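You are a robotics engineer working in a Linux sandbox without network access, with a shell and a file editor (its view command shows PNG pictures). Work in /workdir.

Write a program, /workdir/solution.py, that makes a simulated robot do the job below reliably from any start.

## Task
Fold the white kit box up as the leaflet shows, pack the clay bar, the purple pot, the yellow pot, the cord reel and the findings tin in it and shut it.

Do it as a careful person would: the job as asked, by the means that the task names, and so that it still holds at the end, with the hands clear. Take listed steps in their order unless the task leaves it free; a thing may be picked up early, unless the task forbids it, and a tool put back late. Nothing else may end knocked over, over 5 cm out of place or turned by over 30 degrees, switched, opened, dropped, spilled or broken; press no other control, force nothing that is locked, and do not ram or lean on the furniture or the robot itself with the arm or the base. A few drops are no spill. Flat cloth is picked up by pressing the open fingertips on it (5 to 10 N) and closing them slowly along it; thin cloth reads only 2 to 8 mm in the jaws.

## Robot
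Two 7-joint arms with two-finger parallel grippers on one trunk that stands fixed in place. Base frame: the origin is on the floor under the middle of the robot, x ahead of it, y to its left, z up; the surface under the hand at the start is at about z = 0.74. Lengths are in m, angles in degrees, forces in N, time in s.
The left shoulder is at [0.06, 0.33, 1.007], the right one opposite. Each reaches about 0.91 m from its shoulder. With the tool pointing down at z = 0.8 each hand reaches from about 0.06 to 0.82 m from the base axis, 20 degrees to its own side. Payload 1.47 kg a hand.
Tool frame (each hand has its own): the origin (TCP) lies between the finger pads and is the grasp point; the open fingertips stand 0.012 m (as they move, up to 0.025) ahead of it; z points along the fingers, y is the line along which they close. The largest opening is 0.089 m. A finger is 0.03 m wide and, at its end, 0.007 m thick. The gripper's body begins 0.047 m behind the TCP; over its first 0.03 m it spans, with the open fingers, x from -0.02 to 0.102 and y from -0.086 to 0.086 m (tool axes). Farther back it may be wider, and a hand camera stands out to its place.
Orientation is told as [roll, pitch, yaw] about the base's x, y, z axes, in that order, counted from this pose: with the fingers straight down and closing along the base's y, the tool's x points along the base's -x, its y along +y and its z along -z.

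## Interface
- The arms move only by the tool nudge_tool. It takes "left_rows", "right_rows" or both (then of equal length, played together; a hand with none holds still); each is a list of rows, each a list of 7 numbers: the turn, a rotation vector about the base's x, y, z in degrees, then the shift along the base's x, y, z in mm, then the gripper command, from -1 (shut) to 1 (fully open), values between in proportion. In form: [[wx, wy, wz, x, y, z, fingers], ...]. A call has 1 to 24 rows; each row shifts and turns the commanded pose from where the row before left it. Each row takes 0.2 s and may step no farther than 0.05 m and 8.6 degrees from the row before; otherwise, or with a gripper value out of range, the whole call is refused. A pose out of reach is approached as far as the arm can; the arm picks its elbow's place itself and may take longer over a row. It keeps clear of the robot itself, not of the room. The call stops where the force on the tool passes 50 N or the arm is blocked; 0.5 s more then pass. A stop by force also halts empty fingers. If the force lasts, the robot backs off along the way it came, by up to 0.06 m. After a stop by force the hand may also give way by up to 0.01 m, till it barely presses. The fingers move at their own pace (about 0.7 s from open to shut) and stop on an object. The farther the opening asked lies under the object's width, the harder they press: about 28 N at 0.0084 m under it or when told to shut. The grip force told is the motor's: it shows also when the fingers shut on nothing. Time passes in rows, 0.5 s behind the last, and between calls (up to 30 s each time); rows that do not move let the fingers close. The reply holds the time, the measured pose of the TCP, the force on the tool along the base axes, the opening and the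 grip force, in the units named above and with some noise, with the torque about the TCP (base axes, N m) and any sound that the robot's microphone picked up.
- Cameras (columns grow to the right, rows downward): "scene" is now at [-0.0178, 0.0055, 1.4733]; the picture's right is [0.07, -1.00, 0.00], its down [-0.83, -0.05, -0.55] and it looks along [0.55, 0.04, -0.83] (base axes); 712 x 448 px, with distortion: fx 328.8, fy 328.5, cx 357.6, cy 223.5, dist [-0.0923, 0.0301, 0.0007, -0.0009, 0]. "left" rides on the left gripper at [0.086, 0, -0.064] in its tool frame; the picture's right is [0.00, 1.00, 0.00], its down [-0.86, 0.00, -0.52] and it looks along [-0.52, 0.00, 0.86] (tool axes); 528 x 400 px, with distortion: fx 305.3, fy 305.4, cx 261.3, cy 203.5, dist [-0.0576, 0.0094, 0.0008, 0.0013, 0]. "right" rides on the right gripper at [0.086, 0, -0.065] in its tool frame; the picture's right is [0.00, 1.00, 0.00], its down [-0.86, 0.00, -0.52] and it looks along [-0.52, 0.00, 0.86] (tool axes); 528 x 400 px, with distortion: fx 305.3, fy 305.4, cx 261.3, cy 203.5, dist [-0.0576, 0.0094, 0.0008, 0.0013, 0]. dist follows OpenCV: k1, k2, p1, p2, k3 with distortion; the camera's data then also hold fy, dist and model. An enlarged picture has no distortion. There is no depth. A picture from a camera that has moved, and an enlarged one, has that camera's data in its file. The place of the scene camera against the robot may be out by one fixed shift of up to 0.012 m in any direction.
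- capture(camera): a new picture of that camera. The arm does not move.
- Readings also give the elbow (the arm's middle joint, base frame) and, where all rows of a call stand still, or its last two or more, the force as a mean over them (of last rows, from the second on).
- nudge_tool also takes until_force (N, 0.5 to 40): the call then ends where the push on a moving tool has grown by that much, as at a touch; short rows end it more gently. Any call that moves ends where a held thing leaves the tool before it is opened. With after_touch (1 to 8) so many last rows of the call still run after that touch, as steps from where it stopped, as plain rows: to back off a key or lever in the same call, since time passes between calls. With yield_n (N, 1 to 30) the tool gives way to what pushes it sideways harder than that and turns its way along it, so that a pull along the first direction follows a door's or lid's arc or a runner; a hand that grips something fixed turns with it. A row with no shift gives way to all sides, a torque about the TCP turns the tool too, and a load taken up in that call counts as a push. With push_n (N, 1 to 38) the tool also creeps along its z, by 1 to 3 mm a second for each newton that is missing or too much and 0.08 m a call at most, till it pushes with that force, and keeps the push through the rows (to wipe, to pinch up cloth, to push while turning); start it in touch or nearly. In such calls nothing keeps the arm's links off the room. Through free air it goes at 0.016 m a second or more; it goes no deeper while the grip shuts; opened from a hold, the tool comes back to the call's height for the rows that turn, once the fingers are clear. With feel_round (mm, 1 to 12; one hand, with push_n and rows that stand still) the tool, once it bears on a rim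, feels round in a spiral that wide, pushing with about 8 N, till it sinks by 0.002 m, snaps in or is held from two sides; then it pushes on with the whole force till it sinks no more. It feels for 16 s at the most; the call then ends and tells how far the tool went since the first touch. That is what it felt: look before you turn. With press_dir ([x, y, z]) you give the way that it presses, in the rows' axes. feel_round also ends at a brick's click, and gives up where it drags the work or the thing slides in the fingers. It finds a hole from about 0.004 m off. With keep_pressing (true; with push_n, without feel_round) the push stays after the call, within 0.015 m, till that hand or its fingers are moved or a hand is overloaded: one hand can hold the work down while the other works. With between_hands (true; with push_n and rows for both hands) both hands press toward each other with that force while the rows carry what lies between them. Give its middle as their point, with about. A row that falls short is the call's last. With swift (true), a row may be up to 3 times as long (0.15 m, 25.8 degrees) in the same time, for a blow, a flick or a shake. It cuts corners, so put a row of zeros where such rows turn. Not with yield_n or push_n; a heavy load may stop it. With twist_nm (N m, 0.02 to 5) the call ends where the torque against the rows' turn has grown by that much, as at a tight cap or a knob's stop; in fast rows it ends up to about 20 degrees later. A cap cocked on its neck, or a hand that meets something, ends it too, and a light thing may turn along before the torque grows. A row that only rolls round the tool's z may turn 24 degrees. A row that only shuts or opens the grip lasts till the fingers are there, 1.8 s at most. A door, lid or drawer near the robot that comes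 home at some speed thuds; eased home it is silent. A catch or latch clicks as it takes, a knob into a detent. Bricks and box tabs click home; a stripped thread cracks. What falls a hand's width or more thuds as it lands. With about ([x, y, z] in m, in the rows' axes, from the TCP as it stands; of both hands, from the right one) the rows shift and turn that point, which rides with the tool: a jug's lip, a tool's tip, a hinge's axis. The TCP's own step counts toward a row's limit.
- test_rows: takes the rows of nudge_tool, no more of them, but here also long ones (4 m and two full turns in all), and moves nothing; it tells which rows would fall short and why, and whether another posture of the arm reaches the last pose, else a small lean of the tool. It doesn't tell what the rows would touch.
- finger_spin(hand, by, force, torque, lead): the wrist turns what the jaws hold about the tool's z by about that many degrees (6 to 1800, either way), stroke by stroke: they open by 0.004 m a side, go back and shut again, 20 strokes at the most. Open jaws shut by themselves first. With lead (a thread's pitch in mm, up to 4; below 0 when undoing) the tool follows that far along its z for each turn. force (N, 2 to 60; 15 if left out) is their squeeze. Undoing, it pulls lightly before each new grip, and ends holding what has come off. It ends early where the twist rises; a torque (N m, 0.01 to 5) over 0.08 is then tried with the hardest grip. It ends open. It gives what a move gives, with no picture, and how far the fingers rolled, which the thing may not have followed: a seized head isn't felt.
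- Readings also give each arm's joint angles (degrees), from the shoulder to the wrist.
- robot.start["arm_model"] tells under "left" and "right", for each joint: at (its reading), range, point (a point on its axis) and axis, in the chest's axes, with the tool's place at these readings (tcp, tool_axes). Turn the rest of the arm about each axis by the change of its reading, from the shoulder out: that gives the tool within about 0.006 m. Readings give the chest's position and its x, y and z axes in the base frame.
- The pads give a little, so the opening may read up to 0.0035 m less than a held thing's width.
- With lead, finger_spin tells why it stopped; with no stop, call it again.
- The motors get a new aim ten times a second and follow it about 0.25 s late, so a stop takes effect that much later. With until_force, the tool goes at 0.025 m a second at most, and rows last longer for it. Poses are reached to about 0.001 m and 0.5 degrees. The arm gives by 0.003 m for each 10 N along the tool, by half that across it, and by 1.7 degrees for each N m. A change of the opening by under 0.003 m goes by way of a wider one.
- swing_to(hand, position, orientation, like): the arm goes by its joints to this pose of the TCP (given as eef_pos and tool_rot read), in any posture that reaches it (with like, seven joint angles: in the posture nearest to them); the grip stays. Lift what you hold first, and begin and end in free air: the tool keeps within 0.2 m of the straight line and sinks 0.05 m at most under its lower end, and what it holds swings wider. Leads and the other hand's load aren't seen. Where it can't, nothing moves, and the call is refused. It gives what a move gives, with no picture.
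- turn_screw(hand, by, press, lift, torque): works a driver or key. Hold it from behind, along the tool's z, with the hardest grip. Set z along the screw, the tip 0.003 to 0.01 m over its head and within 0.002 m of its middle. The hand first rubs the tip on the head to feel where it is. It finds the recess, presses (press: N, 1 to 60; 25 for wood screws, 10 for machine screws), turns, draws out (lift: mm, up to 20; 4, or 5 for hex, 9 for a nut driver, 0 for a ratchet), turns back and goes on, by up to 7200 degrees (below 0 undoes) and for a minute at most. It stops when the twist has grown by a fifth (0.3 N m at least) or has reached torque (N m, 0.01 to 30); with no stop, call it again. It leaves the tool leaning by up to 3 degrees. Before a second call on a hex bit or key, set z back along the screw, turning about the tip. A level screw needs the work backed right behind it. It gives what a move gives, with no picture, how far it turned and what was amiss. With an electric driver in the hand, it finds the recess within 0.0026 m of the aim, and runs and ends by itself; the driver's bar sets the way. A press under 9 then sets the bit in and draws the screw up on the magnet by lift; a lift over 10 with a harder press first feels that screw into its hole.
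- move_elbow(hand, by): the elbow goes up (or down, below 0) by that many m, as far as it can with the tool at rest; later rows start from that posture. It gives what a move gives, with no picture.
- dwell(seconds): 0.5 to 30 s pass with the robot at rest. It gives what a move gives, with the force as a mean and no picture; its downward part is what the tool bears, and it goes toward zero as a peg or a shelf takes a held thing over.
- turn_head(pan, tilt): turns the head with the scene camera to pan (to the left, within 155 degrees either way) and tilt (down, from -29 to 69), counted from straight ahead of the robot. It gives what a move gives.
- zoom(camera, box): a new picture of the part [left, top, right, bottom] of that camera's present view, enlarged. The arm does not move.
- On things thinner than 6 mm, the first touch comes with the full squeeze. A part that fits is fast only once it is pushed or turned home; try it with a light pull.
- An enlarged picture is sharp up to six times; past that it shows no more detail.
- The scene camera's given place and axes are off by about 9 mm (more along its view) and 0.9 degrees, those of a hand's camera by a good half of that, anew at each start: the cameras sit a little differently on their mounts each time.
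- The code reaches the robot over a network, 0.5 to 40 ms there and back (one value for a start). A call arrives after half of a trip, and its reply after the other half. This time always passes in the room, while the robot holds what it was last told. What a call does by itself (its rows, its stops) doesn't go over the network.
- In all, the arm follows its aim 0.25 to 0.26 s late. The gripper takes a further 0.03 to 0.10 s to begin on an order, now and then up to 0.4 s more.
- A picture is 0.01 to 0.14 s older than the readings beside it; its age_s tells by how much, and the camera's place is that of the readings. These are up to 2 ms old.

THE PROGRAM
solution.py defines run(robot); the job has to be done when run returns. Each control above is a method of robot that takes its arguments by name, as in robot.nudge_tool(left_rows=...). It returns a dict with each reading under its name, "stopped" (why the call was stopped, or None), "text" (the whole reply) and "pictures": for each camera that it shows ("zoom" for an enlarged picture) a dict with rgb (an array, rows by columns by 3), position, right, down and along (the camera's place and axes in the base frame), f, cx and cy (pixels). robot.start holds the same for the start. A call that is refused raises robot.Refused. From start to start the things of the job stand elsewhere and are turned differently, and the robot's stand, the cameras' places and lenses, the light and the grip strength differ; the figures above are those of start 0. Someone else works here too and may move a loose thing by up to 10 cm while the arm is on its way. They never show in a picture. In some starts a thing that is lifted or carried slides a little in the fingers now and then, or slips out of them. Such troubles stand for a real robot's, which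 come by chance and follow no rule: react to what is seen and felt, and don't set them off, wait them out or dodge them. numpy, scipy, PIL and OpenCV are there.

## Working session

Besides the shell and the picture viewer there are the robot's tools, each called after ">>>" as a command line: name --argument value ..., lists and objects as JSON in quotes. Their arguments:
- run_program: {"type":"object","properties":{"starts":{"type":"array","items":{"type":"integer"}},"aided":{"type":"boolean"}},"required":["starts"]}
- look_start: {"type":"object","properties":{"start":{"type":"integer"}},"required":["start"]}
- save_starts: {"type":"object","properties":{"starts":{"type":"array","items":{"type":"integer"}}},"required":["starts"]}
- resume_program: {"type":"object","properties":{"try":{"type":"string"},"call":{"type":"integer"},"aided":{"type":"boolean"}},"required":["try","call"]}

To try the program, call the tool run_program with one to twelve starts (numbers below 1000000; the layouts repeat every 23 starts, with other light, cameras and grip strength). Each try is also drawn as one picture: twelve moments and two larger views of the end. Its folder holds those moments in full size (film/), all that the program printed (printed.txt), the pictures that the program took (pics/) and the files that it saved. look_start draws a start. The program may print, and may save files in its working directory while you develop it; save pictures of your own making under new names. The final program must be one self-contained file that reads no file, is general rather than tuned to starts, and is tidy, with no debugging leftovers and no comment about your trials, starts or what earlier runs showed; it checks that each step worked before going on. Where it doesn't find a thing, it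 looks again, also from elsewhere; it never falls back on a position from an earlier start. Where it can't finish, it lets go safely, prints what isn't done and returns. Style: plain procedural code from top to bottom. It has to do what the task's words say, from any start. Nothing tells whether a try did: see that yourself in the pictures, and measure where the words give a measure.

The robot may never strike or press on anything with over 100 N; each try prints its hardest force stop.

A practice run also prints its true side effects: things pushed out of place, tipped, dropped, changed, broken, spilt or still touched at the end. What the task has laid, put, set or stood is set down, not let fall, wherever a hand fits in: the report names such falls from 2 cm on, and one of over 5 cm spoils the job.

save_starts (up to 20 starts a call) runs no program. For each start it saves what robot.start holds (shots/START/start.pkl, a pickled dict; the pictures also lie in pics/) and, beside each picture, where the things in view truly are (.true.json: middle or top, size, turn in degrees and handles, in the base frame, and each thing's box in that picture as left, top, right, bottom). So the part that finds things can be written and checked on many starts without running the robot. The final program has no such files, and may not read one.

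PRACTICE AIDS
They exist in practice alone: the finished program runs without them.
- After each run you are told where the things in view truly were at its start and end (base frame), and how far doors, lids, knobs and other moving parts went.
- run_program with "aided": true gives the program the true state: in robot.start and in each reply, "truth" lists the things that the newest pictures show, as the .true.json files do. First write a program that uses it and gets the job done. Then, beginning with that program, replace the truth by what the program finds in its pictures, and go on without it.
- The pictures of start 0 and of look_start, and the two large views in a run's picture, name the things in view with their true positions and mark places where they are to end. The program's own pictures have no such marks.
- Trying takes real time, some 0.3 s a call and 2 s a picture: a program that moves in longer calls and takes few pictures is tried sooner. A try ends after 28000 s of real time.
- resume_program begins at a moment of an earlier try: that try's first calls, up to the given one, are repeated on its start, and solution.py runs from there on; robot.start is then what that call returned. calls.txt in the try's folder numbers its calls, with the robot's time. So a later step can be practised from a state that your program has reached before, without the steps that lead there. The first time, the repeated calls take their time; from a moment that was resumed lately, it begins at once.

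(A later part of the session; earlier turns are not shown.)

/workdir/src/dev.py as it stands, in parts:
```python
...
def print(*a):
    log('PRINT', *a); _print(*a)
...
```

```bash
cd /workdir && cat src/p3.py src/p4.py
```

```text
# ---------------------------------------------------------------- seeing the things

WOOD, CARD = (165, 128, 78), (115, 110, 92)
THINGS = {  # length, width, height; size of the patch on top; colours of patch, top and side (None: a mirror)
    "clay bar": ((70, 28, 22), (44, 27), (190, 178, 152), (190, 160, 92), (105, 82, 42)),
    "purple pot": ((39, 39, 25), (33, 33), (102, 76, 135), (42, 32, 32), (52, 38, 55)),
    "yellow pot": ((39, 39, 25), (33, 33), (205, 158, 28), (45, 35, 22), (80, 60, 25)),
    "cord reel": ((40, 40, 24), (30, 30), (58, 110, 68), (175, 152, 105), (22, 48, 26)),
    "findings tin": ((44, 44, 20), (35, 35), (178, 165, 148), (190, 183, 165), None),
}
LOOKALIKE = {"clay bar": "findings tin", "findings tin": "clay bar"}


def tones(rgb):
    """Brightness and two hues, in which light and colour cast are mere offsets."""
    red, green, blue = np.moveaxis(np.log(np.asarray(rgb, np.float32) + 20), -1, 0)
    return np.stack([0.7 * green, 2.5 * (red - green), 1.5 * (blue - green)], -1).astype(np.float32)


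def likeness(name, yaw, slant, ground, size):
    """How a thing looks on a level grid at the height of its top, seen at a slant."""
    (length, width, height), patch, patch_colour, top_colour, side_colour = THINGS[name]
    steps = np.arange(-round((length / 2 + 9) / size), round((length / 2 + 9) / size) + 1) * size
    grid = np.stack(np.meshgrid(steps, steps), -1)
    image = np.zeros((*grid.shape[:2], 3)) + ground
    side_colour = side_colour or np.multiply(ground, 0.6)
    layers = [(slant * drop, (length, width), side_colour) for drop in np.linspace(height, 0, 8)]
    for middle, extent, colour in layers + [(0, (length, width), top_colour), (0, patch, patch_colour)]:
        local = abs((grid - middle) @ about_z(yaw)[:2, :2])
        if length == width:
            outside = np.linalg.norm(local, axis=-1) - extent[0] / 2
        else:
            outside = np.max(local - np.divide(extent, 2), -1)
        image += (colour - image) * np.clip(0.5 - outside / size, 0, 1)[..., None]
    return tones(cv2.GaussianBlur(image, (0, 0), 0.8))


def thing_scores(view, name, centre, reach, size):
    """Over a level grid round a world point: how well the thing fits at each place, and at which yaw."""
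    length, width, height = THINGS[name][0]
    ground, floor = (CARD, 3) if in_tray(centre) else (WOOD, 0)
    rim = round((length / 2 + 9) / size)
    grid = level_grid(centre, (round(reach / size) + rim) * size, size, floor + height)
    image = tones(cv2.GaussianBlur(from_above(view, grid), (0, 0), 0.6))
    window = (2 * rim + 1,) * 2
    spread = np.sum(cv2.blur(image ** 2, window) - cv2.blur(image, window) ** 2, -1)[rim:-rim, rim:-rim]
    grid = grid[rim:-rim, rim:-rim]
    ray = eye(view)[0] - grid[len(grid) // 2, len(grid) // 2]
    yaws = np.arange(0, 180, 4 * size) if length != width else np.zeros(1)
    scores = []
    for yaw in yaws:
        shape = likeness(name, yaw, ray[:2] / (ray[2] + height), ground, size)
        shape -= shape.mean((0, 1))
        strength = np.sum(np.mean(shape ** 2, (0, 1)))
        overlap = cv2.matchTemplate(image, shape, cv2.TM_CCORR) / np.prod(window)
        scores.append(overlap / np.sqrt(strength * np.maximum(spread, 0.4 * strength)))
    return grid, np.max(scores, 0) * in_sight(view, grid), yaws[np.argmax(scores, 0)]


def spot(view, name, centre, reach, size):
    """The thing's best place and yaw in the world within reach of a point, and how well it fits there."""
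    grid, scores, yaws = thing_scores(view, name, centre, reach, size)
    if name in LOOKALIKE:
        rival = thing_scores(view, LOOKALIKE[name], centre, reach, size)[1].astype(np.float32)
        scores *= scores > cv2.dilate(rival, np.ones((round(50 / size) | 1,) * 2))
    best = np.unravel_index(np.argmax(scores), scores.shape)
    return np.array([*grid[best][:2], yaws[best]]), scores[best]


def in_tray(world_point):
    return S["folds"]["front"] > 80 and np.all(abs(to_box((*world_point[:2], 0))[:2]) < (75, 88))


def see_thing(name, centre, reach, view=None, sure=0.6):
    """Look closely for a thing near a world point. Tells whether it is there."""
    view = view or zoom(level_grid(centre, reach + 45, reach + 45, 12).reshape(-1, 3))
    place, score = spot(view, name, centre, reach, 2)
    if score > sure:
        S["things"][name] = spot(view, name, place, 4, 0.8)[0]
    return score > sure


def see_from_head(name):
    """Look for a thing where it last was, then in the tray, then all over the table."""
    if name in S["things"] and see_thing(name, S["things"][name], 60):
        return True
    if in_tray(S["box"]) and see_thing(name, S["box"], 75):
        return True
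    place, score = spot(capture("scene"), name, S["box"][:2] + (130, -80), 460, 3)
    return score > 0.45 and see_thing(name, place, 30)


def see_from_hand(name, place):
    """Look for a thing with a hand's camera, from high over a place."""
    hand = min(SIGN, key=lambda hand: stretch(hand, place, (0, 0, 0)))
    make_way(hand, place)
    travel(hand, place + 220 * UP, (-90 * SIGN[hand] - S["box"][2], 0, 0), grip=1, height=220)
    pause(0.5)
    view = capture(hand)
    stand_by(hand, 220)
    place, score = spot(view, name, to_world(place), 170, 3)
    return score > 0.45 and see_thing(name, place, 20, view)


def find_thing(name):
    if see_from_head(name):
        return
    places = [to_box((*S["things"].pop(name)[:2], S["table"]))] if name in S["things"] else []
    places += [np.array([x, y, 0.0]) for x, y in ((0, 0), (60, -190), (300, -170), (340, 20), (200, 190), (-60, 190))]
    if not any(see_from_hand(name, place) for place in places if charted("ledge", to_world(place)) > -60):
        raise RuntimeError(f"the {name} was not found")


def distance_to(cells):
    return 4 * cv2.distanceTransform(np.uint8(cells == 0), cv2.DIST_L2, 5)


def chart_table(view):
    """Map the way to the table's edge, the way to whatever else stands on it, and how high that may rise."""
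    grid = level_grid(S["box"][:2] + (60, -40), 560, 4, 0)
    tone = tones(from_above(view, grid))
    local, seen = to_box(grid), in_sight(view, grid)
    card = np.any([inside(panel[3], local) for panel in PANELS.values()], 0)
    from_card = distance_to(card)
    round_card = tone[(from_card > 12) & (from_card < 60) & seen]
    wood = np.median(round_card[round_card[:, 0] > np.median(round_card[:, 0])], 0)
    white = np.median(tone[card & seen], 0)
    woody = (tone[..., 1:] - white[1:]) @ (wood - white)[1:] / np.sum((wood - white)[1:] ** 2)
    bare = np.uint8(seen & (woody > 0.55) & (tone[..., 0] > wood[0] - 0.45))
    bare = cv2.morphologyEx(bare, cv2.MORPH_OPEN, np.ones((2, 2))) > 0
    parts = cv2.connectedComponents(np.uint8(bare | (from_card < 12)))[1]
    top = np.zeros(bare.shape, np.uint8)
    cv2.fillConvexPoly(top, cv2.convexHull(cv2.findNonZero(np.uint8(bare & (parts == np.median(parts[card]))))), 1)
    ledge = distance_to(top == 0) - distance_to(top)
    known = from_card < 12
    for name, height in ((name, height) for name in S["things"] for height in (0, 25)):
        known |= gap_to(name, grid + (eye(view)[0] - grid) * height / (eye(view)[0][2] - S["table"])) < 14
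    pale = (tone[..., 0] > wood[0] - 0.2) & (woody < 0.4)
    clutter = seen & ~bare & ~known & ((ledge > 20) | (ledge > -80) & pale)
    room = distance_to(cv2.morphologyEx(np.uint8(clutter), cv2.MORPH_OPEN, np.ones((4, 4))))
    S["chart"] = {"corner": grid[0, 0, :2], "ledge": ledge, "room": room,
                  "rise": 1.5 * (distance_to(bare | known) - room)}


def charted(kind, world_points):
    chart = S["chart"][kind]
    cells = np.clip(np.round((world_points[..., :2] - S["chart"]["corner"]) / 4).astype(int), 0, len(chart) - 1)
    return chart[cells[..., 1], cells[..., 0]]


def gap_to(name, world_points):
    """How far the points are from a thing's outline."""
    (length, width, _), (x, y, yaw) = THINGS[name][0], S["things"][name]
    local = abs((world_points[..., :2] - (x, y)) @ about_z(yaw)[:2, :2])
    if length == width:
        return np.linalg.norm(local, axis=-1) - length / 2
    return np.linalg.norm(np.maximum(local - (length / 2, width / 2), 0), axis=-1)


def survey():
    for name in THINGS:
        see_from_head(name)
    chart_table(capture("scene"))


# ---------------------------------------------------------------- placing the box

# For each stage: the card's outline, where fingertips come down beside it, what has to lie on the table,
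# the right wrist's place nearest to the robot, and the farthest places, each with the hands that may go there.
STAGES = {
    "tray": {
        "outline": ring(mirrored([(-182, 84), (-133, 86), (-133, 137), (129, 137), (132, 88), (176, 126), (247, 126),
                                  (268, 82), (308, 69)])),
        "fingers": mirrored([(-205, 0), (-190, 0), (-120, 132), (-8, 156), (8, 156), (120, 132)]),
        "resting": mirrored([(-165, 50), (-90, 100), (90, 100)]),
        "wrist": (-275, 0, 0),
        "needs": [[("left", (50, 15, 3), (0, 15, 0))], [("left", (74, 0, 55), (0, 0, 0))],
                  [("left", (120, 78, 11), (0, 0, 15))], [("right", (120, -78, 11), (0, 0, -15))],
                  [("right", (0, -60, 3), (0, 0, 0))], [("right", (-40, -20, 40), (90, 0, -15))]]},
    "lid": {
        "outline": ring(mirrored([(-79, 91), (126, 90), (176, 126), (247, 126), (268, 82), (308, 69)])),
        "fingers": mirrored([(-110, 0), (200, 144), (220, 144), (325, 30)]),
        "resting": mirrored([(-62, 72), (62, 72), (205, 50)]),
        "wrist": (-73, 0, 0),
        "needs": [[("left", (325, 25, 50), (-90, 0, 10)), ("right", (325, -25, 50), (90, 0, -10))],
                  [("left", (205, 40, 3), (0, 0, 0))], [("right", (205, -40, 3), (0, 0, 0))],
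                  [("right", (210, -82, 70), (0, 15, 0))], [("right", (260, 0, 90), (90, 0, -10))]]},
}


def laid_at(points, boxes):
    """Points of the box's frame in the world, for each of several poses."""
    x, y = np.array(points, float).T
    c, s = cosd(boxes[:, 2:]), sind(boxes[:, 2:])
    return np.stack([boxes[:, :1] + c * x - s * y, boxes[:, 1:2] + s * x + c * y], -1)


def swept(stage, boxes):
    """The outline on its way to each of the poses."""
    return np.concatenate([laid_at(stage["outline"], S["box"] + (boxes - S["box"]) * part)
                           for part in (0.25, 0.5, 0.75, 1)], 1)


def crowding(name, stage, boxes):
    """How deep a thing would reach into the room that the box and the fingers need at each pose."""
    return np.maximum(np.max(6 - gap_to(name, swept(stage, boxes)), 1),
                      np.max(21 - gap_to(name, laid_at(stage["fingers"], boxes)), 1)).clip(0)


def best_pose(stage):
    """Where the box should lie: on the table, within both hands' reach, clear of all else and not far off."""
    x, y, yaw = S["box"]
    boxes = np.stack(np.meshgrid(x + np.arange(-260, 61, 10), y + np.arange(-200, 101, 10),
                                 yaw + np.arange(-60, 61, 4), indexing="ij"), -1).reshape(-1, 3)
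    cost = 0.04 * np.linalg.norm((boxes - S["box"]) * (1, 1, 2), axis=1) + 3 * np.any(boxes != S["box"], 1)
    cost += 1.5 * (bearing(boxes.T).clip(max=0) - boxes[:, 2]).clip(0) + 0.8 * (boxes[:, 2] - 22).clip(0)
    cost += (240 - np.linalg.norm((shoulder("right", boxes) - stage["wrist"])[:, :2], axis=1)).clip(0)
    cost += 3 * np.max(14 - charted("ledge", laid_at(stage["resting"], boxes)), 1).clip(0)
    for ways in stage["needs"]:
        cost += np.min([stretch(*way, boxes) for way in ways], 0).clip(0)
    good = np.argsort(cost)[:3000]
    boxes, cost = boxes[good], cost[good]
    cost += 10 * np.max(15 - charted("room", swept(stage, boxes)), 1).clip(0)
    cost += 3 * np.max(45 - charted("room", laid_at(stage["fingers"], boxes)), 1).clip(0)
    for name in set(S["things"]) - set(S["packed"]):
        depth = crowding(name, stage, boxes)
        cost += np.minimum(3 * depth, 25 + 0.2 * depth)
    return boxes[np.argmin(cost)]


def slide_box(goal):
    """Take the box by a wall that stands and draw it to a pose."""
    hand, place, turn = "right", np.array([-73.0, 0, 25]), (90, 0, 0)
    if S["stage"] == "tray":
        lean = 90 - S["folds"]["left side"]
        hand, place, turn = "left", np.array([0, 89 + 24 * sind(lean), 24 * cosd(lean)]), (0, 0, lean)
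    back = -tool_axes(turn)[:, 2]
    travel(hand, place + 45 * back, turn, grip=-0.1)
    look()
    if np.linalg.norm(tip(hand) - place - 45 * back) > 15:
        raise RuntimeError("the box has moved")
    move(hand, (*(place + 45 * back), *turn), place, step=15)
    shift(hand, (0, 0, 0), grip=-0.85 if S["stage"] == "lid" else -1)
    held, turn = tip(hand), turn_of(hand)
    path = []
    for pose in np.linspace(S["box"], goal, 5)[1:]:
        spin = pose[2] - S["box"][2]
        path.append((*to_box(to_world(held, pose)), turn[0] + spin, *(about_z(spin)[:2, :2] @ turn[1:])))
    move(hand, *path, step=15)
    S["box"] = goal.copy()
    shift(hand, (0, 0, 0), grip=-0.1)
    shift(hand, 60 * back, 3)
    stand_by(hand)
    look()


def place_box(stage):
    """Bring the box to a good pose for a stage of the work. Things in its way are stood aside first."""
    S.update(stage=stage, placed=None)
    for name in set(THINGS) - set(S["packed"]):
        see_from_head(name)
    goal = best_pose(STAGES[stage])
    for name in sorted(set(S["things"]) - set(S["packed"])):
        if crowding(name, STAGES[stage], goal[None]) > 2:
            pick_up(name)
            stand_aside(goal)
    if np.linalg.norm((goal - S["box"]) * (1, 1, 3)) > 9:
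        slide_box(goal)
    if np.linalg.norm((goal - S["box"]) * (1, 1, 3)) > 20:
        raise RuntimeError("the box did not slide into reach")
    S["placed"] = goal
```

```bash
cd /workdir && cat src/p5.py src/p6.py
```

```text
# ---------------------------------------------------------------- folding the tray

def touch_down(hand, height):
    """Lower the hand until it touches what is expected at this height."""
    way = tip(hand)[2] - height + 5
    if not shift(hand, (0, 0, -way), int(way / 1.5), until_force=3):
        raise RuntimeError("the fingers found nothing under them")
    if tip(hand)[2] - lowest_corner(hand) > height + 5:
        raise RuntimeError("the fingers came down on something else")


def follow(holder, before):
    """The card has slid as far as the hand that holds it down has given way."""
    S["box"] = S["box"] + (*world_way(tip(holder) - before)[:2], 0)


def hold_down(hand, x, y, turn=(0, 0, 0), newtons=25):
    """Pin the card to the table with one hand, and keep pressing."""
    travel(hand, (x, y, 16), turn)
    touch_down(hand, 3)
    touched = tip(hand)
    shift(hand, (0, 0, 0), 8, push_n=newtons, keep_pressing=True, press_dir=-UP)
    follow(hand, touched)


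def pin(hand, x, y, turn=(0, 0, 0)):
    """Hold the card down and make sure that it lies where it is thought to."""
    hold_down(hand, x, y, turn)
    look()
    if np.linalg.norm(tip(hand)[:2] - (x, y)) > 12:
        raise RuntimeError("the box has moved")


def let_go(hand):
    shift(hand, (0, 0, 75), 4)
    stand_by(hand)


def work_on(name):
    S["panel"] = name
    S["steady"] -= set(family(name))


def check_fold(name, low, high, names=None):
    measure_fold(look(), name, np.arange(0, 131, 1.5), names or [name])
    if not low <= S["folds"][name] <= high:
        raise RuntimeError(f"the {name} stands at {S['folds'][name]:.0f} degrees")


def lift_edge(hand, edge, out, turn, radius, newtons, angles):
    """Press a fingertip against a flat panel's cut edge and carry it up along its arc. Tells whether it held."""
    out, held = np.array([*out, 0.0]), tip(OTHER[hand])
    travel(hand, (*edge, 9) + 10 * out, turn)
    level = lowest_corner(hand) + 0.4
    if not shift(hand, (0, 0, level - 1.5 - tip(hand)[2]), 8, until_force=2):
        shift(hand, (0, 0, level + 0.2 - tip(hand)[2]))
    if tip(hand)[2] > level + 1.8:
        raise RuntimeError("the fingers came down on something else")
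    shift(hand, (0, 0, -1.2))
    shift(hand, (0, 0, 0), 8, push_n=newtons, press_dir=-out)
    shift(hand, (0, 0, 1.2))
    for start, end in zip((0, *angles), angles):
        arc = [radius * (out * cosd(a) + UP * sind(a)) for a in np.linspace(start, end, int((end - start) / 7) + 1)]
        middle = (start + end) / 2
        play({hand: [[0, 0, 0, *way, -1] for way in np.diff(arc, axis=0)]},
             push_n=newtons, press_dir=-out * cosd(middle) - UP * sind(middle))
        bearing_on = np.linalg.norm(force(hand)) > 2.5
        if not bearing_on:
            break
    clear = tip(hand) + 15 * UP
    move(hand, clear, (*edge, clear[2]) + 18 * out)
    follow(OTHER[hand], held)
    return bearing_on


def start_crease(hand, edge, out, turn, radius, newtons=14, angles=(28, 55)):
    """Lift a flat panel so far that it stays off the table and a finger fits under it."""
    if not any(lift_edge(hand, edge, out, turn, radius, newtons, angles) for _ in range(3)):
        raise RuntimeError("the fingertip slips off the card's edge")


def push_path(crease, out, radius, angles):
    """Where the fingertips are while they push a panel from outside through these angles."""
    out = np.array([*out, 0.0])
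    path = []
    for a in angles:
        if a <= 90:
            aside, height = radius * cosd(a) + 14, max(3, radius * sind(a) - 20)
        else:
            aside = (radius - 13) * cosd(a) + 1.5 * sind(a) + np.interp(a, (130, 160), (12.5, 6))
            height = (radius - 13) * sind(a) - 1.5 * cosd(a) - np.interp(a, (130, 160), (8, 0))
        path.append((*crease, 1.5) + aside * out + height * UP)
    return path


def push_over(hand, crease, out, turn, radius, angle, seconds):
    """Get under a started panel, push it over to an angle and hold it there until the crease has set."""
    path = push_path(crease, out, radius, (0, 30, 45, 60, 75, 90, *np.linspace(100, angle, int((angle - 82) / 11))))
    start = path[0] + np.r_[out, 0] * 4 + 1.5 * UP
    if np.linalg.norm(tip(hand) - start) > 60:
        travel(hand, start + 30 * UP, turn)
    move(hand, start, *path[1:], step=12)
    pause(seconds)
    move(hand, *path[-2:5:-2], path[5], path[4] + np.r_[out, 0] * 20 + 50 * UP, step=20)


def fold_side(hand):
    s, name = SIGN[hand], hand + " side"
    work_on(name)
    pin(OTHER[hand], 0, -60 * s)
    if S["folds"][name] < 20:
        start_crease(hand, (0, 138.2 * s), (0, s), (0, 0, 0), 49.2)
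    push_over(hand, (0, 89 * s), (0, s), (0, 0, 0), 49.2, 127, 8)
    let_go(OTHER[hand])
    stand_by(hand)
    check_fold(name, 55, 100, family(name))


def fold_ears(hand):
    """Sweep both ears of one side inward, then stand that side up again."""
    s = SIGN[hand]
    work_on(hand + " side")
    pin(OTHER[hand], 0, -60 * s)
    for end, ear in ((-1, hand + " front ear"), (1, hand + " back ear")):
        if S["folds"][ear] < 75:
            path = [(end * x, s * y, z) for x, y, z in (
                (120, 132, 10), (120, 95, 10), (120, 78, 11), (114, 64, 15), (102, 53, 21), (85, 48, 24), (68, 46, 24),
                (50, 52, 24), (40, 62, 24), (36, 72, 24), (42, 58, 24), (45, 70, 80))]
            travel(hand, path[0], (0, 0, 15 * s))
            move(hand, *path[1:10], step=10)
            pause(0.5)
            move(hand, *path[10:], step=20)
    travel(hand, (0, 140 * s, 15), (0, 0, 0))
    move(hand, (0, 115 * s, 20), (0, 102 * s, 24), step=10)
    pause(4)
    move(hand, (0, 135 * s, 24), (0, 140 * s, 80))
    let_go(OTHER[hand])
    stand_by(hand)
    view = look()
    measure_fold(view, hand + " side", range(40, 101, 3), [hand + " side"])
    for ear in (hand + " front ear", hand + " back ear"):
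        measure_fold(view, ear, range(0, 131, 3), [ear])
    if min(S["folds"][hand + " front ear"], S["folds"][hand + " back ear"]) < 75:
        raise RuntimeError("an ear is not folded in")


def raise_front():
    """Start the creases of the rim and the inner wall, then push the front wall upright."""
    work_on("front")
    pin("left", 50, 15, (0, 15, 0))
    if not S["folds"]["rim"]:
        start_crease("right", (-179.5, 0), (-1, 0), (90, 0, 0), 52, 8, (28, 55, 62))
        S["folds"].update(rim=16, inner=7)
    else:
        travel("right", (-200, 0, 60), (0, 0, 0), height=110)
    move("right", (-205, 0, 50, 0, -15, 0), (-205, 0, 6), (-190, 0, 6))
    move("right", (-175, 0, 15), *[(-85.9 - 95 * cosd(a), 0, 95 * sind(a) - 23.8) for a in (32, 42, 52)],
         *[(-92.6 - 77 * cosd(a), 0, 77 * sind(a) - 2.5) for a in (58, 70, 82, 92)], step=10)
    pause(4)
    move("right", (-130, 0, 72), (-175, 0, 55, 90, 0, 0))
    S["folds"]["front"] = 41
    let_go("left")
    stand_by("right")
    check_fold("front", 20, 70, family("front"))


def roll_front():
    """While one hand holds the sides upright by their back ears, roll the front over the front ears."""
    path = [(-140, 62), (-118, 78), (-98, 89), (-80, 95), (-66, 95), (-54, 88), (-43, 74), (-33, 60), (-28, 47)]
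    if S["folds"]["inner"] > 40:
        path = [(-140, 66), (-100, 66), (-80, 64), (-62, 62), (-46, 57), (-32, 48)]
    travel("right", (-185, -20, path[0][1]), (90, 0, -15), height=130)
    travel("left", (75, 0, 64), (0, 0, 0), grip=1, height=90)
    shift("left", (0, 0, -28), 10, until_force=6)
    shift("left", (-5, 0, 0), 8, push_n=14, keep_pressing=True, press_dir=-UP)
    if tip("left")[2] < 26:
        raise RuntimeError("the fingers missed the back ears")
    move("right", *[(x, -20, z) for x, z in (*path, (-32, 35), (-40, 26))], step=8)
    S["folds"].update(rim=45, inner=62)
    pause(2)
    if tip("left")[2] < 12 or tip("right")[2] > 40:
        raise RuntimeError("the front did not roll over the ears")
    shift("left", (0, 0, 50), 3)


def seat_front():
    """One hand pushes the inner wall's tabs along the floor to their slots, and the other presses them home."""
    hold_down("left", 98, 45, (0, 0, 18), 30)
    x = tip("right")[0]
    move("right", (x + 9, -16, 21, 0, 3, -10), (x + 2, -16, 14), step=8)
    shift("right", (-14, 0, -1), 7)
    shift("right", (0, 0, 0), 14, push_n=15, press_dir=(-1, 0, 0))
    if abs(tip("right")[0] + 55) > 20:
        raise RuntimeError("the inner wall is not where it should be")
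    shift("right", (0, 0, -8), 14, push_n=22, keep_pressing=True, press_dir=-UP)
    shift("left", (0, 20, 80), 4)
    S["box"] = S["box"] + (*world_way((tip("right")[0] + 53.5, 0, 0))[:2], 0)
    move("left", (40, 72, 85, 0, 0, 20), (-73, 68, 80), (-73, 68, 68))
    touch_down("left", 54)
    shift("left", (0, 0, 0), 12, push_n=32, keep_pressing=True, press_dir=-UP)
    shift("right", (18, 0, 16), 3)
    let_go("right")
    let_go("left")


def lock_front():
    if not S["clicks"]:
        roll_front()
        seat_front()
    if not S["clicks"]:
        raise RuntimeError("the front's tabs did not click home")
    S["folds"].update({"front": 90, "rim": 87, "inner": 93, "left side": 89, "right side": 89})
    S["steady"] |= {"left side", "right side", "rim", "left back ear", "right back ear"}
    S.update(panel=None, stage=None)
    look()


# ---------------------------------------------------------------- folding the lid

def crease_flap():
    """Crease the flap short of a right angle, so that it will press on the front wall and keep the lid down."""
    hand = min(SIGN, key=lambda hand: stretch(hand, (325, 25 * SIGN[hand], 50), (0, 0, 10 * SIGN[hand])))
    s = SIGN[hand]
    work_on("flap")
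    pin(OTHER[hand], 165, -45 * s, (-90 * s, 0, -8 * s))
    if S["folds"]["flap"] < 20:
        start_crease(hand, (308, 25 * s), (1, 0), (-90 * s, 0, 10 * s), 40)
    push_over(hand, (268, 25 * s), (1, 0), (-90 * s, 0, 10 * s), 40, 135, 5)
    let_go(OTHER[hand])
    stand_by(hand)
    check_fold("flap", 62, 110)


def crease_wing(hand):
    s, name = SIGN[hand], hand + " wing"
    work_on(name)
    pin(OTHER[hand], 205, -45 * s)
    if S["folds"][name] < 20:
        start_crease(hand, (210, 125.7 * s), (0, s), (0, 0, 0), 42)
    push_over(hand, (210, 84.5 * s), (0, s), (0, 0, 0), 42, 169, 4)
    let_go(OTHER[hand])
    stand_by(hand)
    check_fold(name, 88, 115)


def raise_lid():
    """Take the lid by its right wing and swing it up with the back wall."""
    pin("left", -35, 30, (0, 0, 10))
    work_on("back")
    hinge, start = np.array([76.6, 0, 1.5]), S["folds"]["back"]
    swing = [(*(hinge + rotation([0, -a, 0]) @ (128.4, -83, 12.5)), 0, 15 - 0.6 * a, 0)
             for a in np.linspace(start, 76, 9)]
    travel("right", np.add(swing[0][:3], (5, 1, 56)), swing[0][3:], grip=-0.3, height=85 + 3 * start)
    move("right", swing[0])
    shift("right", (0, 0, 0), grip=-1)
    move("right", *swing[1:], step=10)
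    pause(8)
    move("right", (115, -85, 123), step=10)
    shift("right", (0, 0, 0), grip=-0.3)
    shift("right", (-10, 0, 80), 3)
    let_go("left")
    stand_by("right")
    S["folds"].update(lid=4)
    check_fold("back", 25, 90, family("back"))
```

```bash
cd /workdir && cat src/p7.py src/dev.py; cat tools/ld.py; ls runs | tail -20
```

```text
# ---------------------------------------------------------------- carrying the things

BAR_SLOTS = [(51, 0)]
ROUND_SLOTS = [(13, 36), (13, -36), (-33, 36), (-33, -36)]


def footprint(name, yaw):
    """Points round a thing's middle, along its outline."""
    length, width, _ = THINGS[name][0]
    outline = ring(mirrored([(-length / 2, width / 2), (length / 2, width / 2)]), 8)
    if length == width:
        outline *= length / 2 / np.linalg.norm(outline, axis=1, keepdims=True)
    return np.c_[outline, np.zeros(len(outline))] @ about_z(yaw).T


def obstacles(skip):
    """Points on the box and on all things but one."""
    points = [box_points()]
    for name in set(S["things"]) - {skip}:
        outline = base_of(name) + footprint(name, S["things"][name][2] - S["box"][2])
        points += [outline + THINGS[name][0][2] * part * UP for part in (0.5, 1)]
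    return np.concatenate(points)


def clearance(pose, width, points):
    """The least gap between the hand, opened so wide, and these points or the clutter on the table."""
    half, sunk = width / 2, 24 - tip_ahead(width / 44.5 - 1)
    blocks = np.array([  # each from and to: (toward the camera, aside, up from the fingertips)
        [(-15.5, half, 0), (15.5, half + 7, 8)], [(-15.5, half, 8), (15.5, half + 13, 39)],
        [(-15.5, 0, 39), (15.5, half + 22, 58)], [(-20, 0, 58 - sunk), (20, 49 + 0.42 * width, 85)],
        [(-33, 0, 69 - sunk), (33, 50, 144)], [(33, 0, 72 - sunk), (105, 22, 108)],
        [(-58, 0, 102 - sunk), (0, 40, 144)], [(-55, 0, 144), (55, 55, 330)]])
    axes = tool_axes(pose[3:]) * (1, 1, -1)
    local = (points - pose[:3]) @ axes
    local[:, 1] = abs(local[:, 1])
    outside = np.maximum(blocks[:, 0] - local[:, None], local[:, None] - blocks[:, 1])
    gaps = np.linalg.norm(outside.clip(0), axis=-1) + outside.max(-1).clip(max=0)
    corners = np.array([(x, s * high[1], z) for low, high in blocks for x in (low[0], high[0])
                        for z in (low[2], high[2]) for s in (1, -1)]) @ axes.T + pose[:3]
    return min(gaps.min(), np.min(corners[:, 2] - charted("rise", to_world(corners))) / 1.8)


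def grip_pose(base, azimuth, pitch):
    """The fingertips' place and turn when they hold a thing that stands at base, leaning away from their camera."""
    turn = (azimuth, -pitch * cosd(azimuth), -pitch * sind(azimuth))
    depth = (17 - 15.5 * sind(pitch)) / cosd(pitch)
    return np.r_[np.add(base, 22 * UP) + tool_axes(turn)[:, 2] * depth, turn]


def can_reach(hand, pose):
    home = bearing(shoulder(hand) - pose[:3])
    return stretch(hand, pose[:3], pose[3:]) <= 0 and abs(wrapped(pose[3] - home)) > 50


def base_of(name):
    place = S["things"][name]
    return to_box((*place[:2], S["table"] + 3 * in_tray(place)))


def plan_grip(name):
    """The best way to take a thing: its worth, the least gap, the hand, the azimuth, the pitch and the span held."""
    length, width, _ = THINGS[name][0]
    holds = [(azimuth, width) for azimuth in range(0, 360, 12)]
    if length != width:
        yaw = S["things"][name][2] - S["box"][2]
        holds = [(yaw, width), (yaw + 90, length), (yaw + 180, width), (yaw + 270, length)]
    points, ways = obstacles(name), []
    for hand in SIGN:
        for azimuth, span in holds:
            for pitch in range(0, 55, 6):
                pose = grip_pose(base_of(name), azimuth, pitch)
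                if can_reach(hand, pose):
                    gap = clearance(pose, span + 16, points)
                    arm = pose[:3] - shoulder(hand)
                    strain = 0.03 * abs(wrapped(azimuth - bearing(arm))) + 0.01 * np.linalg.norm(arm)
                    strain += 0.03 * max(-SIGN[hand] * pose[1], 0)
                    worth = 3 * min(gap, 5) + 0.5 * min(gap, 22) - 0.25 * pitch - 0.1 * span - strain
                    ways.append((worth, gap, hand, azimuth, pitch, span))
    if not ways:
        raise RuntimeError(f"the {name} is out of reach")
    return max(ways)


def holding(hand, span):
    return span - 6 < opening(hand) < span + 4


def pick_up(name):
    """Take a thing and lift it off."""
    _, gap, hand, azimuth, pitch, span = plan_grip(name)
    if gap < -1:
        raise RuntimeError(f"there is no room for the fingers round the {name}")
    pose, wide = grip_pose(base_of(name), azimuth, pitch), (span + 16) / 44.5 - 1
    make_way(hand, pose)
    travel(hand, pose[:3] + 50 * UP, pose[3:], grip=wide, height=180)
    pause(0.5)
    before = S["things"][name]
    if not see_thing(name, before, 14, capture(hand), 0.5) or np.linalg.norm((S["things"][name] - before)[:2]) > 9:
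        raise RuntimeError(f"the {name} has moved")
    if name == "clay bar":
        azimuth += (S["things"][name][2] - before[2] + 90) % 180 - 90
    pose = grip_pose(base_of(name), azimuth, pitch)
    pose[:3] -= tool_axes(pose[3:])[:, 2] * (tip_ahead(span / 44.5 - 1) - tip_ahead(wide))
    move(hand, pose + (0, 0, 30, 0, 0, 0))
    if shift(hand, pose[:3] - tip(hand), 10, until_force=5) and tip(hand)[2] > pose[2] + 4:
        raise RuntimeError(f"the fingers came down on the {name}")
    shift(hand, (0, 0, 0), grip=(span - 14) / 44.5 - 1)
    if not holding(hand, span):
        raise RuntimeError(f"the {name} was missed")
    S["held"] = (name, hand, pitch, span, azimuth - (S["things"][name][2] - S["box"][2]))
    shift(hand, (0, 0, 20), 2)


def carry(goal):
    """Bring the held thing over a goal, by the way on which it can stay lowest over the table."""
    name, hand, _, span, _ = S["held"]
    start, goal = np.r_[tip(hand), turn_of(hand)], goal.copy()
    for pose in (start, goal):
        home = bearing(shoulder(hand) - pose[:3])
        pose[3] = (pose[3] - home) % 360 + home
    goal[3] += 360 * round((bearing(shoulder(hand) - start[:3]) - bearing(shoulder(hand) - goal[:3])) / 360)
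    points, parts = obstacles(name), np.linspace(0, 1, 13)[:, None]
    aside = np.r_[np.cross(UP, goal[:3] - start[:3]), 0, 0, 0] / (np.linalg.norm((goal - start)[:2]) + 20)
    routes = []
    for bow in (0, 50, -50, 100, -100):
        poses = start + (goal - start) * parts + aside * bow * np.sin(np.pi * parts ** 1.5)
        for pose in poses:
            under = points[np.linalg.norm(points[:, :2] - pose[:2], axis=1) < THINGS[name][0][0] / 2 + 30, 2]
            pose[2] = max([20, *under]) + goal[2] + 10
            while clearance(pose, span, points) < 12 and pose[2] < 200:
                pose[2] += 12
        poses[:, 2] = np.max([poses[:, 2], np.r_[poses[1:, 2], 0], np.r_[0, poses[:-1, 2]]], 0)
        off_table = np.max(30 - charted("ledge", to_world(poses[:, :3]))).clip(0)
        routes.append((poses[:, 2].mean() + 0.1 * abs(bow) + 2 * off_table, bow, poses))
    move(hand, *min(routes)[2], step=25)


def set_down(goal, nudge=0):
    """Lower the held thing until it stands, push it a little along x if asked to, and let go."""
    name, hand, _, span, _ = S["held"]
    carry(goal - (nudge, 0, 0, 0, 0, 0))
    move(hand, goal + (-nudge, 0, 38, 0, 0, 0), step=20)
    touched = shift(hand, (0, 0, -46), 20, until_force=3)
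    if not holding(hand, span):
        raise RuntimeError(f"the {name} slipped out of the fingers")
    if not touched or tip(hand)[2] > goal[2] + 14:
        raise RuntimeError(f"the {name} did not come to stand")
    shift(hand, (nudge, 0, 0.5), 2)
    shift(hand, (0, 0, 0), grip=(span + 9) / 44.5 - 1)
    S["held"], S["things"][name] = None, np.r_[to_world(goal[:3])[:2], goal[3] + S["box"][2] - S["held"][4]]
    shift(hand, (0, 0, 110 - tip(hand)[2]), 6)
    stand_by(hand)


def stand_aside(box):
    """Stand the held thing on the table: near, easy to take again and clear of the box's way to a pose."""
    name, hand, pitch, span, _ = S["held"]
    grid = level_grid(S["box"][:2] + (100, 0), 400, 20, 0).reshape(-1, 3)
    radius, points, stage = THINGS[name][0][0] / 2, obstacles(name), STAGES[S["stage"]]
    busy = np.r_[to_world(points)[::3, :2], swept(stage, box[None])[0], laid_at(stage["fingers"], box[None])[0]]
    gap = np.min(np.linalg.norm(grid[:, None, :2] - busy, axis=-1), 1) - radius
    gap = np.min([gap, charted("room", grid) - radius - 10, charted("ledge", grid) - radius], 0)
    for pose in (S["box"], box):
        gap[inside(stage["outline"].tolist(), to_box(grid, pose))] = -100
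    strain = np.array([min(stretch(h, place, (0, 0, 0)) for h in SIGN) for place in to_box(grid)]).clip(0)
    cost = 0.05 * np.linalg.norm(to_box(grid) - tip(hand), axis=1) + 0.5 * strain - gap.clip(max=35)
    for place in to_box(grid[np.argsort(cost)[:60]]):
        for swing in (0, 30, -30, 60, -60):
            pose = grip_pose(place, bearing(place - shoulder(hand)) + swing, pitch)
            if can_reach(hand, pose) and clearance(pose, span + 9, points) > 8:
                make_way(hand, pose)
                set_down(pose)
                see_from_head(name)
                return
    raise RuntimeError(f"there is no room to stand the {name}")


# ---------------------------------------------------------------- packing

def count_packed():
    """Find the box again, and in it what has been packed. What now lies elsewhere no longer counts."""
    view = look()
    for name, place in list(S["packed"].items()):
        S["things"][name] = np.r_[to_world((*place[:2], 0))[:2], place[2] + S["box"][2]]
        if not see_thing(name, S["things"][name], 14, view, 0.45) and see_from_head(name):
            del S["packed"][name]


def free_slot():
    """The hand's pose at the first slot that has room for the held thing and the fingers, and the nudge into it."""
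    name, hand, pitch, span, twist = S["held"]
    slots, azimuths, nudge = ROUND_SLOTS, (0, 180), 6
    if name == "clay bar":
        slots, azimuths, nudge = BAR_SLOTS, (twist + 90, twist - 90), 0 if S["packed"] else 6
    for x, y in slots:
        outline = to_world(footprint(name, 90) + (x - nudge, y, 0))
        if all(gap_to(other, outline).min() > 2 for other in set(S["things"]) - {name}):
            poses = [grip_pose((x, y, 3), azimuth, pitch) for azimuth in azimuths]
            gaps = [clearance(pose - (nudge, 0, 0, 0, 0, 0), span + 9, obstacles(name)) if can_reach(hand, pose) else -9
                    for pose in poses]
            if max(gaps) > (1 if pitch else -3):
                return poses[np.argmax(gaps)], nudge
    return None


def pack(name):
    """Put a thing into the tray. A neighbour in the way, or a thing taken at too flat a slant, is stood aside first."""
    for _ in range(5):
        count_packed()
        if name in S["packed"]:
            return
        find_thing(name)
        cramped = plan_grip(name)[1] < 0
        loose = set(S["things"]) - set(S["packed"]) - {name}
        neighbours = [other for other in loose if gap_to(other, S["things"][name]) < 70]
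        if cramped and neighbours:
            pick_up(max(neighbours, key=lambda other: plan_grip(other)[1]))
            stand_aside(S["box"])
            continue
        if not (cramped and in_tray(S["things"][name])):
            pick_up(name)
            slot = free_slot()
            if slot is None:
                stand_aside(S["box"])
                continue
            set_down(*slot)
        S["packed"][name] = np.r_[base_of(name)[:2], S["things"][name][2] - S["box"][2]]
    raise RuntimeError(f"the {name} does not go into the tray")


# ================= development only =================
import pickle, re, traceback, time
np.set_printoptions(precision=1, suppress=True, linewidth=200)
LOG = open('log.txt', 'w'); D = {'n': 0, 'T': {}, 'views': [], 'N': {}, 'last': {}, 'depth': 0}
def log(*a):
    LOG.write(re.sub(r'\[ ', '[', re.sub(' +', ' ', ' '.join(map(str, a)))) + '\n'); LOG.flush()
TN = {'left side':'left side','right side':'right side','left front ear':'left front ear','right front ear':'right front ear','left back ear':'left back ear','right back ear':'right back ear','front wall':'front','wall top':'rim','inner wall':'inner','back wall':'back','lid':'lid','lid flap':'flap','left lid wing':'left wing','right lid wing':'right wing'}
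SHORT = {'left side':'LS','right side':'RS','left front ear':'LF','right front ear':'RF','left back ear':'LB','right back ear':'RB','front':'FW','rim':'WT','inner':'IW','back':'BW','lid':'LID','flap':'FL','left wing':'LW','right wing':'RW'}
def true_box():
    N = D['N']
    if 'white kit box' not in N: return None
    b = N['white kit box']; yaw = b['yaw'] + 90; c = np.array(b['centre'][:2]) * 1000
    return np.array([*c, wrapped(yaw)])
def true_folds():
    return {TN[k]: v['now'] for k, v in D['N'].items() if k in TN}
def changes():
    s = ''
    for k, v in true_folds().items():
        if abs(v - D['last'].get(k, 0)) > 1.9: s += f'{SHORT[k]}{v:.0f} '; D['last'][k] = v
    b = true_box()
    if b is not None:
        e = np.r_[to_box((*b[:2], 0))[:2], wrapped(b[2] - S['box'][2]), D['N']['white kit box']['tilt']]
        if np.abs(e - D['last'].get('box', 0)).max() > 1.2: s += f'off{e.round().astype(int)} '; D['last']['box'] = e
    return s
class Proxy:
    def __init__(s, r): s.r = r; s.start = r.start; s.Refused = r.Refused; s.take(r.start)
    def take(s, rep):
        if 'truth' in rep:
            D['N'] = {t['name'].replace('white kit box ', ''): t for t in rep['truth']}; D['T'].update(D['N'])
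    def __getattr__(s, name):
        def f(**kw):
            rep = getattr(s.r, name)(**kw); D['n'] += 1; s.take(rep)
            if 'left_eef_pos' in rep:
                S['now'] = rep
                fr = [x.name for x in traceback.extract_stack()[:-1] if x.name not in ('play', 'f', 'w', '<module>', '<listcomp>')]
                t = f"{D['n']} [{rep['time_s']:.0f}] {'/'.join(fr[-3:])}: "
                for h in SIGN:
                    if h + '_rows' in kw or kw.get('hand') == h or (name == 'dwell' and np.linalg.norm(force(h)) > 1.5):
                        t += f"{h[0].upper()}{tip(h)} f{force(h)} " + (f"w{opening(h):.0f} " if opening(h) > .5 else '')
                    elif np.linalg.norm(force(h)) > 4: t += f"({h[0]}{force(h).round().astype(int)}) "
                t += changes()
                ey = rep['right_elbow'][1] * 1000; D['ey'] = min(D.get('ey', 0), ey)
                if ey < -345 and ('right_rows' in kw or kw.get('hand') == 'right'): t += f"ELBOW{ey:.0f} J{rep['right_joint angles'][:3]} "
                elif 'JOINTS' in globals() and ('right_rows' in kw or kw.get('hand') == 'right'): t += f"e{ey:.0f} J{rep['right_joint angles'][:3]} "
                if rep['stopped']: t += 'STOP ' + ('touch' if 'as much as was asked' in rep['stopped'] else str(rep['stopped'])[:200])
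                for l in rep['text'].split('\n'):
                    if l.strip() and not re.match(r'(time_s|left_|right_|chest|head pan|left joints|right joints|stopped in|stops so|hardest press)', l): t += ' | ' + l[:200]
                log(t)
            return rep
        return f
_as_view = as_view
def as_view(picture, camera):
    v = _as_view(picture, camera)
    D['views'].append({'n': D['n'], 'view': {**v, 'rgb': v['rgb'].astype(np.uint8)}, 'truth': dict(D['N']), 'state': state()})
    return v
def state():
    import copy
    st = copy.deepcopy({k: ({**v, 'rgb': np.zeros(v['rgb'].shape[:2] + (0,))} if k == 'overview' else v) for k, v in S.items() if k not in ('robot', 'now', 'chart')})
    return {**st, 'chart': S['chart']} if 'chart' in S else st
def traced(name, show=None, mark=False):
    g = globals().get(name)
    if g is None: return
    def w(*a, **k):
        if mark: log('>>', name, *[x for x in a if isinstance(x, (str, int))], 'at call', D['n']); D.setdefault('marks', {})[D['n']] = state()
        r = g(*a, **k)
        if show: log('  ', name, show(r, *a))
        return r
    globals()[name] = w
def box_err():
    b = true_box()
    return f"box{S['box']} err{None if b is None else S['box'] - b}"
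traced('calibrate', lambda r, *a: f"{np.abs(r - S['box']).max():.1f} {box_err()} table{S['table']:.1f} " + ' '.join(str(v) for v in S['mount'].values()))
traced('search_box', lambda r, *a: f"{r[0]:.2f} {r[1]}")
def thing_err(n):
    if n not in S['things'] or n not in D['T']: return f'{n}: -'
    t = D['T'][n]; e = S['things'][n] - (*np.array(t['centre'][:2]) * 1000, t['yaw']); e[2] = (e[2] + 90) % 180 - 90 if n == 'clay bar' else 0
    return f'{n} err{e}'
_fit_box = fit_box
def fit_box(*a):
    r = _fit_box(*a)
    if 'chart' in S: log(f"  fit_box {r[1]:.2f} err{r[0] - true_box() if true_box() is not None else None}")
    return r
traced('measure_fold', lambda r, v, n, *a: f"{n} {S['folds'][n]:.0f} fit{r:.2f} true {true_folds().get(n)}")
traced('spot', lambda r, v, n, *a: f"{n} {r[1]:.2f}")
traced('best_pose', lambda r, *a: f"{S['box']} -> {r}")
traced('see_thing', lambda r, n, *a: thing_err(n) if r else n + ' unseen')
traced('plan_grip', lambda r, n: f"{n} gap{r[1]:.0f} {r[2:]}")
_attempt = attempt
def attempt(step, *a):
    log('>>', step.__name__, *a, 'at call', D['n']); D.setdefault('marks', {})[D['n']] = state()
    if 'STOP_AT' in globals() and step.__name__ == STOP_AT: raise KeyboardInterrupt
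    return _attempt(step, *a)
_print = print
def print(*a):
    log('PRINT', *a); _print(*a)
def once(step, *a):
    try: step(*a)
    except RuntimeError as e: log('TROUBLE', e)
def from_step(words):
    for w, step, *a in STEPS[[s[0] for s in STEPS].index(words):]:
        if not attempt(step, *a): log('GAVE UP', w); return
_run = run
def run(robot):
    p = Proxy(robot); t0 = time.time()
    try:
        if 'RESUME' in globals():
            S.update(pickle.loads(RESUME)); S['robot'] = p; S['now'] = robot.start; D['n'] = RESUME_N
            if 'left_eef_pos' not in robot.start: pause(0.5)
            dev_run()
        else: _run(p)
    except BaseException: log(traceback.format_exc()[-900:])
    log('END real', round(time.time() - t0), 'elbow', D.get('ey'))
    log('FINAL', ' '.join(f"{SHORT[k]}{v:.0f}" for k, v in ((TN[k], t['now']) for k, t in D['T'].items() if k in TN)))
    for v in D['views']:
        v['view']['rgb'] = cv2.imencode('.jpg', v['view']['rgb'][..., ::-1], [cv2.IMWRITE_JPEG_QUALITY, 98, cv2.IMWRITE_JPEG_SAMPLING_FACTOR, cv2.IMWRITE_JPEG_SAMPLING_FACTOR_444])[1]
        v['state'].pop('chart', None)
    pickle.dump({'views': D['views'], 'marks': D.get('marks', {}), 'end': state()}, open('data.pkl', 'wb'))
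import sys,pickle,json,time,glob,copy
sys.path.insert(0,'/workdir/tools')
from mont import mont
exec(open('/workdir/prog.py').read())
np.set_printoptions(precision=1, suppress=True, linewidth=200)
TN = {'left side':'left side','right side':'right side','left front ear':'left front ear','right front ear':'right front ear','left back ear':'left back ear','right back ear':'right back ear','front wall':'front','wall top':'rim','inner wall':'inner','back wall':'back','lid':'lid','lid flap':'flap','left lid wing':'left wing','right lid wing':'right wing'}
def load(d):
    D=pickle.load(open(d+'/data.pkl','rb'))
    for v in D['views']:
        r=v['view']['rgb']
        v['view']['rgb']=(cv2.imdecode(r,1)[...,::-1] if r.ndim<3 else r).astype(np.float32)
        if 'chart' in D['end']: v['state'].setdefault('chart',D['end']['chart'])
    return D
def use(st): S.clear(); S.update(copy.deepcopy(st))
def overlay(v,box=None,names=None,k=1.5,folds=None):
    box=S['box'] if box is None else box
    im=cv2.resize(v['rgb'].astype(np.uint8)[:,:,::-1],None,fx=k,fy=k,interpolation=cv2.INTER_CUBIC)
    m=card_edges(v,names or PANELS,box,folds or S['folds'])
    for p in project(v,to_world(m[:,0],box)): cv2.circle(im,tuple((((p+.5)*k-.5)*16).astype(int).tolist()),12,(0,0,255),-1,cv2.LINE_AA,4)
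    return im
def tbox(T):
    b=T['white kit box']; return np.array([b['centre'][0]*1000,b['centre'][1]*1000,wrapped(b['yaw']+90)])
062_start1
063_start1
064_start1
064_start11
064_start12
064_start17
064_start22
064_start7
065_start1
065_start11
065_start22
066_start1
067_start1
068_start1
069_start1
070_start1
071_start1
072_start1
073_start1
074_start1
```

```bash
cd /workdir && ls runs/074_start1 runs/074_start1/pics | head -30; tail -30 runs/074_start1/log.txt | cut -c1-200; ls runs/07[0-3]_start1/pics | tail -30
```

```text
runs/074_start1:
calls.txt
data.pkl
film
film.png
log.txt
pics
printed.txt
solution.py

runs/074_start1/pics:
469_scene.json
469_scene.png
470_zoom.json
470_zoom.png
471_zoom.json
471_zoom.png
472_zoom.json
472_zoom.png
473_scene.json
473_scene.png
497_zoom.json
497_zoom.png
498_zoom.json
498_zoom.png
421 [827] shut_lid/swing_lid/move: L[-89.8 2.2 38.9] f[-1. -0.5 0.7] RB87 off[2 0 0 0] 
422 [828] swing_lid/travel/move: R[35.3 -259.4 209.1] f[0.7 0.7 -0.3] off[-1 0 0 0] 
423 [829] shut_lid/swing_lid/travel: R[35.2 -259.3 209.4] f[-0.2 -0.2 0. ] 
424 [833] swing_lid/travel/move: R[261.5 -1.7 91.7] f[1.4 0.2 0.6] FL78 RW90 LW95 
425 [838] shut_lid/swing_lid/move: R[88.6 0.1 169. ] f[0.7 0.4 -0.6] FL75 LID7 
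426 [844] shut_lid/swing_lid/move: R[-11.7 1.6 86.2] f[-1. -0.4 0.7] LID71 
427 [845] shut_lid/swing_lid/shift: L[-103.4 2.6 37.9] f[-0.3 0.9 -1.3] 
428 [847] shut_lid/swing_lid/move: R[22.7 -1. 74.2] f[0.7 -1.1 1.3] BW90 
429 [849] shut_lid/tuck_flap/move: L[-89.9 -0.2 62.9] f[-1.5 -0.1 0.5] FL87 LID69 
430 [850] shut_lid/tuck_flap/shift: L[-76.7 -0. 63.4] f[-2.3 -0.9 0.4] FL107 
431 [852] once/shut_lid/tuck_flap: L[-78.7 -1.3 57. ] f[-2.3 0.4 -0.5] R[22.4 -1.2 65.7] f[1.4 -0. 4.4] FL100 LID81 BW88 
432 [853] shut_lid/tuck_flap/shift: L[-107. -0.9 67.2] f[-0. 0.4 -0.2] FL94 RB89 
433 [856] shut_lid/tuck_flap/shift: R[22. -0.8 52.4] f[-3.6 -2.5 11.6] LID95 FL85 
434 [861] stand_by/travel/move: L[21. 204.5 167.5] f[-1.2 -0.2 0.7] (r[-1 -1 10]) 
435 [862] stand_by/travel/move: L[27.4 214.5 170.3] f[0.5 0.4 0.7] (r[-3 -1 11]) 
436 [888] once/shut_lid/pause: R[22.9 -0.1 52.4] f[-0.9 0.4 9.4] off[1 0 -1 0] 
437 [889] once/shut_lid/shift: R[21.9 -0.9 61.8] f[-0. 0.4 0.4] 
438 [890] once/shut_lid/shift: R[42.7 -0.5 181.9] f[0.3 0.2 0.1] 
439 [894] stand_by/travel/move: R[28.5 -253.7 171.1] f[-0.3 0.2 -0.8] 
440 [898] once/shut_lid/pause: 
 fit_box 0.59 err[-1.6 -0.6 -0.1]
 search_box 0.28 [406.8 12.8 8.8]
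 search_box 0.42 [410.8 12.8 7.8]
 fit_box 0.62 err[-1.6 -0.4 -0.1]
 measure_fold lid 76 fit0.05 true 95.0
TROUBLE the lid stands at 76 degrees
443 [921] run/dev_run/pause: 
{'left side': 89.7, 'left wing': 94.4, 'left back ear': 89.5, 'right side': 89.7, 'right wing': 90.3, 'right back ear': 89.5, 'lid': 95.0, 'rim': 86.9}
END real 200 elbow -330.5
FINAL LS90 LW94 LB90 RW90 RS90 RB90 WT87 IW92 RF90 LF90 FW89 FL85 LID95 BW88
466_zoom.json
466_zoom.png
467_zoom.json
467_zoom.png
468_zoom.json
468_zoom.png
469_scene.json
469_scene.png
495_zoom.json
495_zoom.png
501_zoom.json
501_zoom.png
525_zoom.json
525_zoom.png
530_zoom.json
530_zoom.png

runs/073_start1/pics:
468_scene.json
468_scene.png
469_zoom.json
469_zoom.png
470_zoom.json
470_zoom.png
471_zoom.json
471_zoom.png
472_scene.json
472_scene.png
498_zoom.json
498_zoom.png
```

```bash
cd /workdir && python3 -c "
import cv2,numpy as np
a=cv2.imread('runs/074_start1/pics/497_zoom.png'); b=cv2.imread('runs/073_start1/pics/498_zoom.png'); print(a.shape,b.shape)
cv2.imwrite('/tmp/a.png',np.vstack([cv2.resize(a,None,fx=1.4,fy=1.4,interpolation=cv2.INTER_CUBIC),cv2.resize(b,(int(a.shape[1]*1.4+.5),int(a.shape[0]*1.4+.5)),interpolation=cv2.INTER_CUBIC)]))
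"
```

```text
(449, 712, 3) (449, 712, 3)
```

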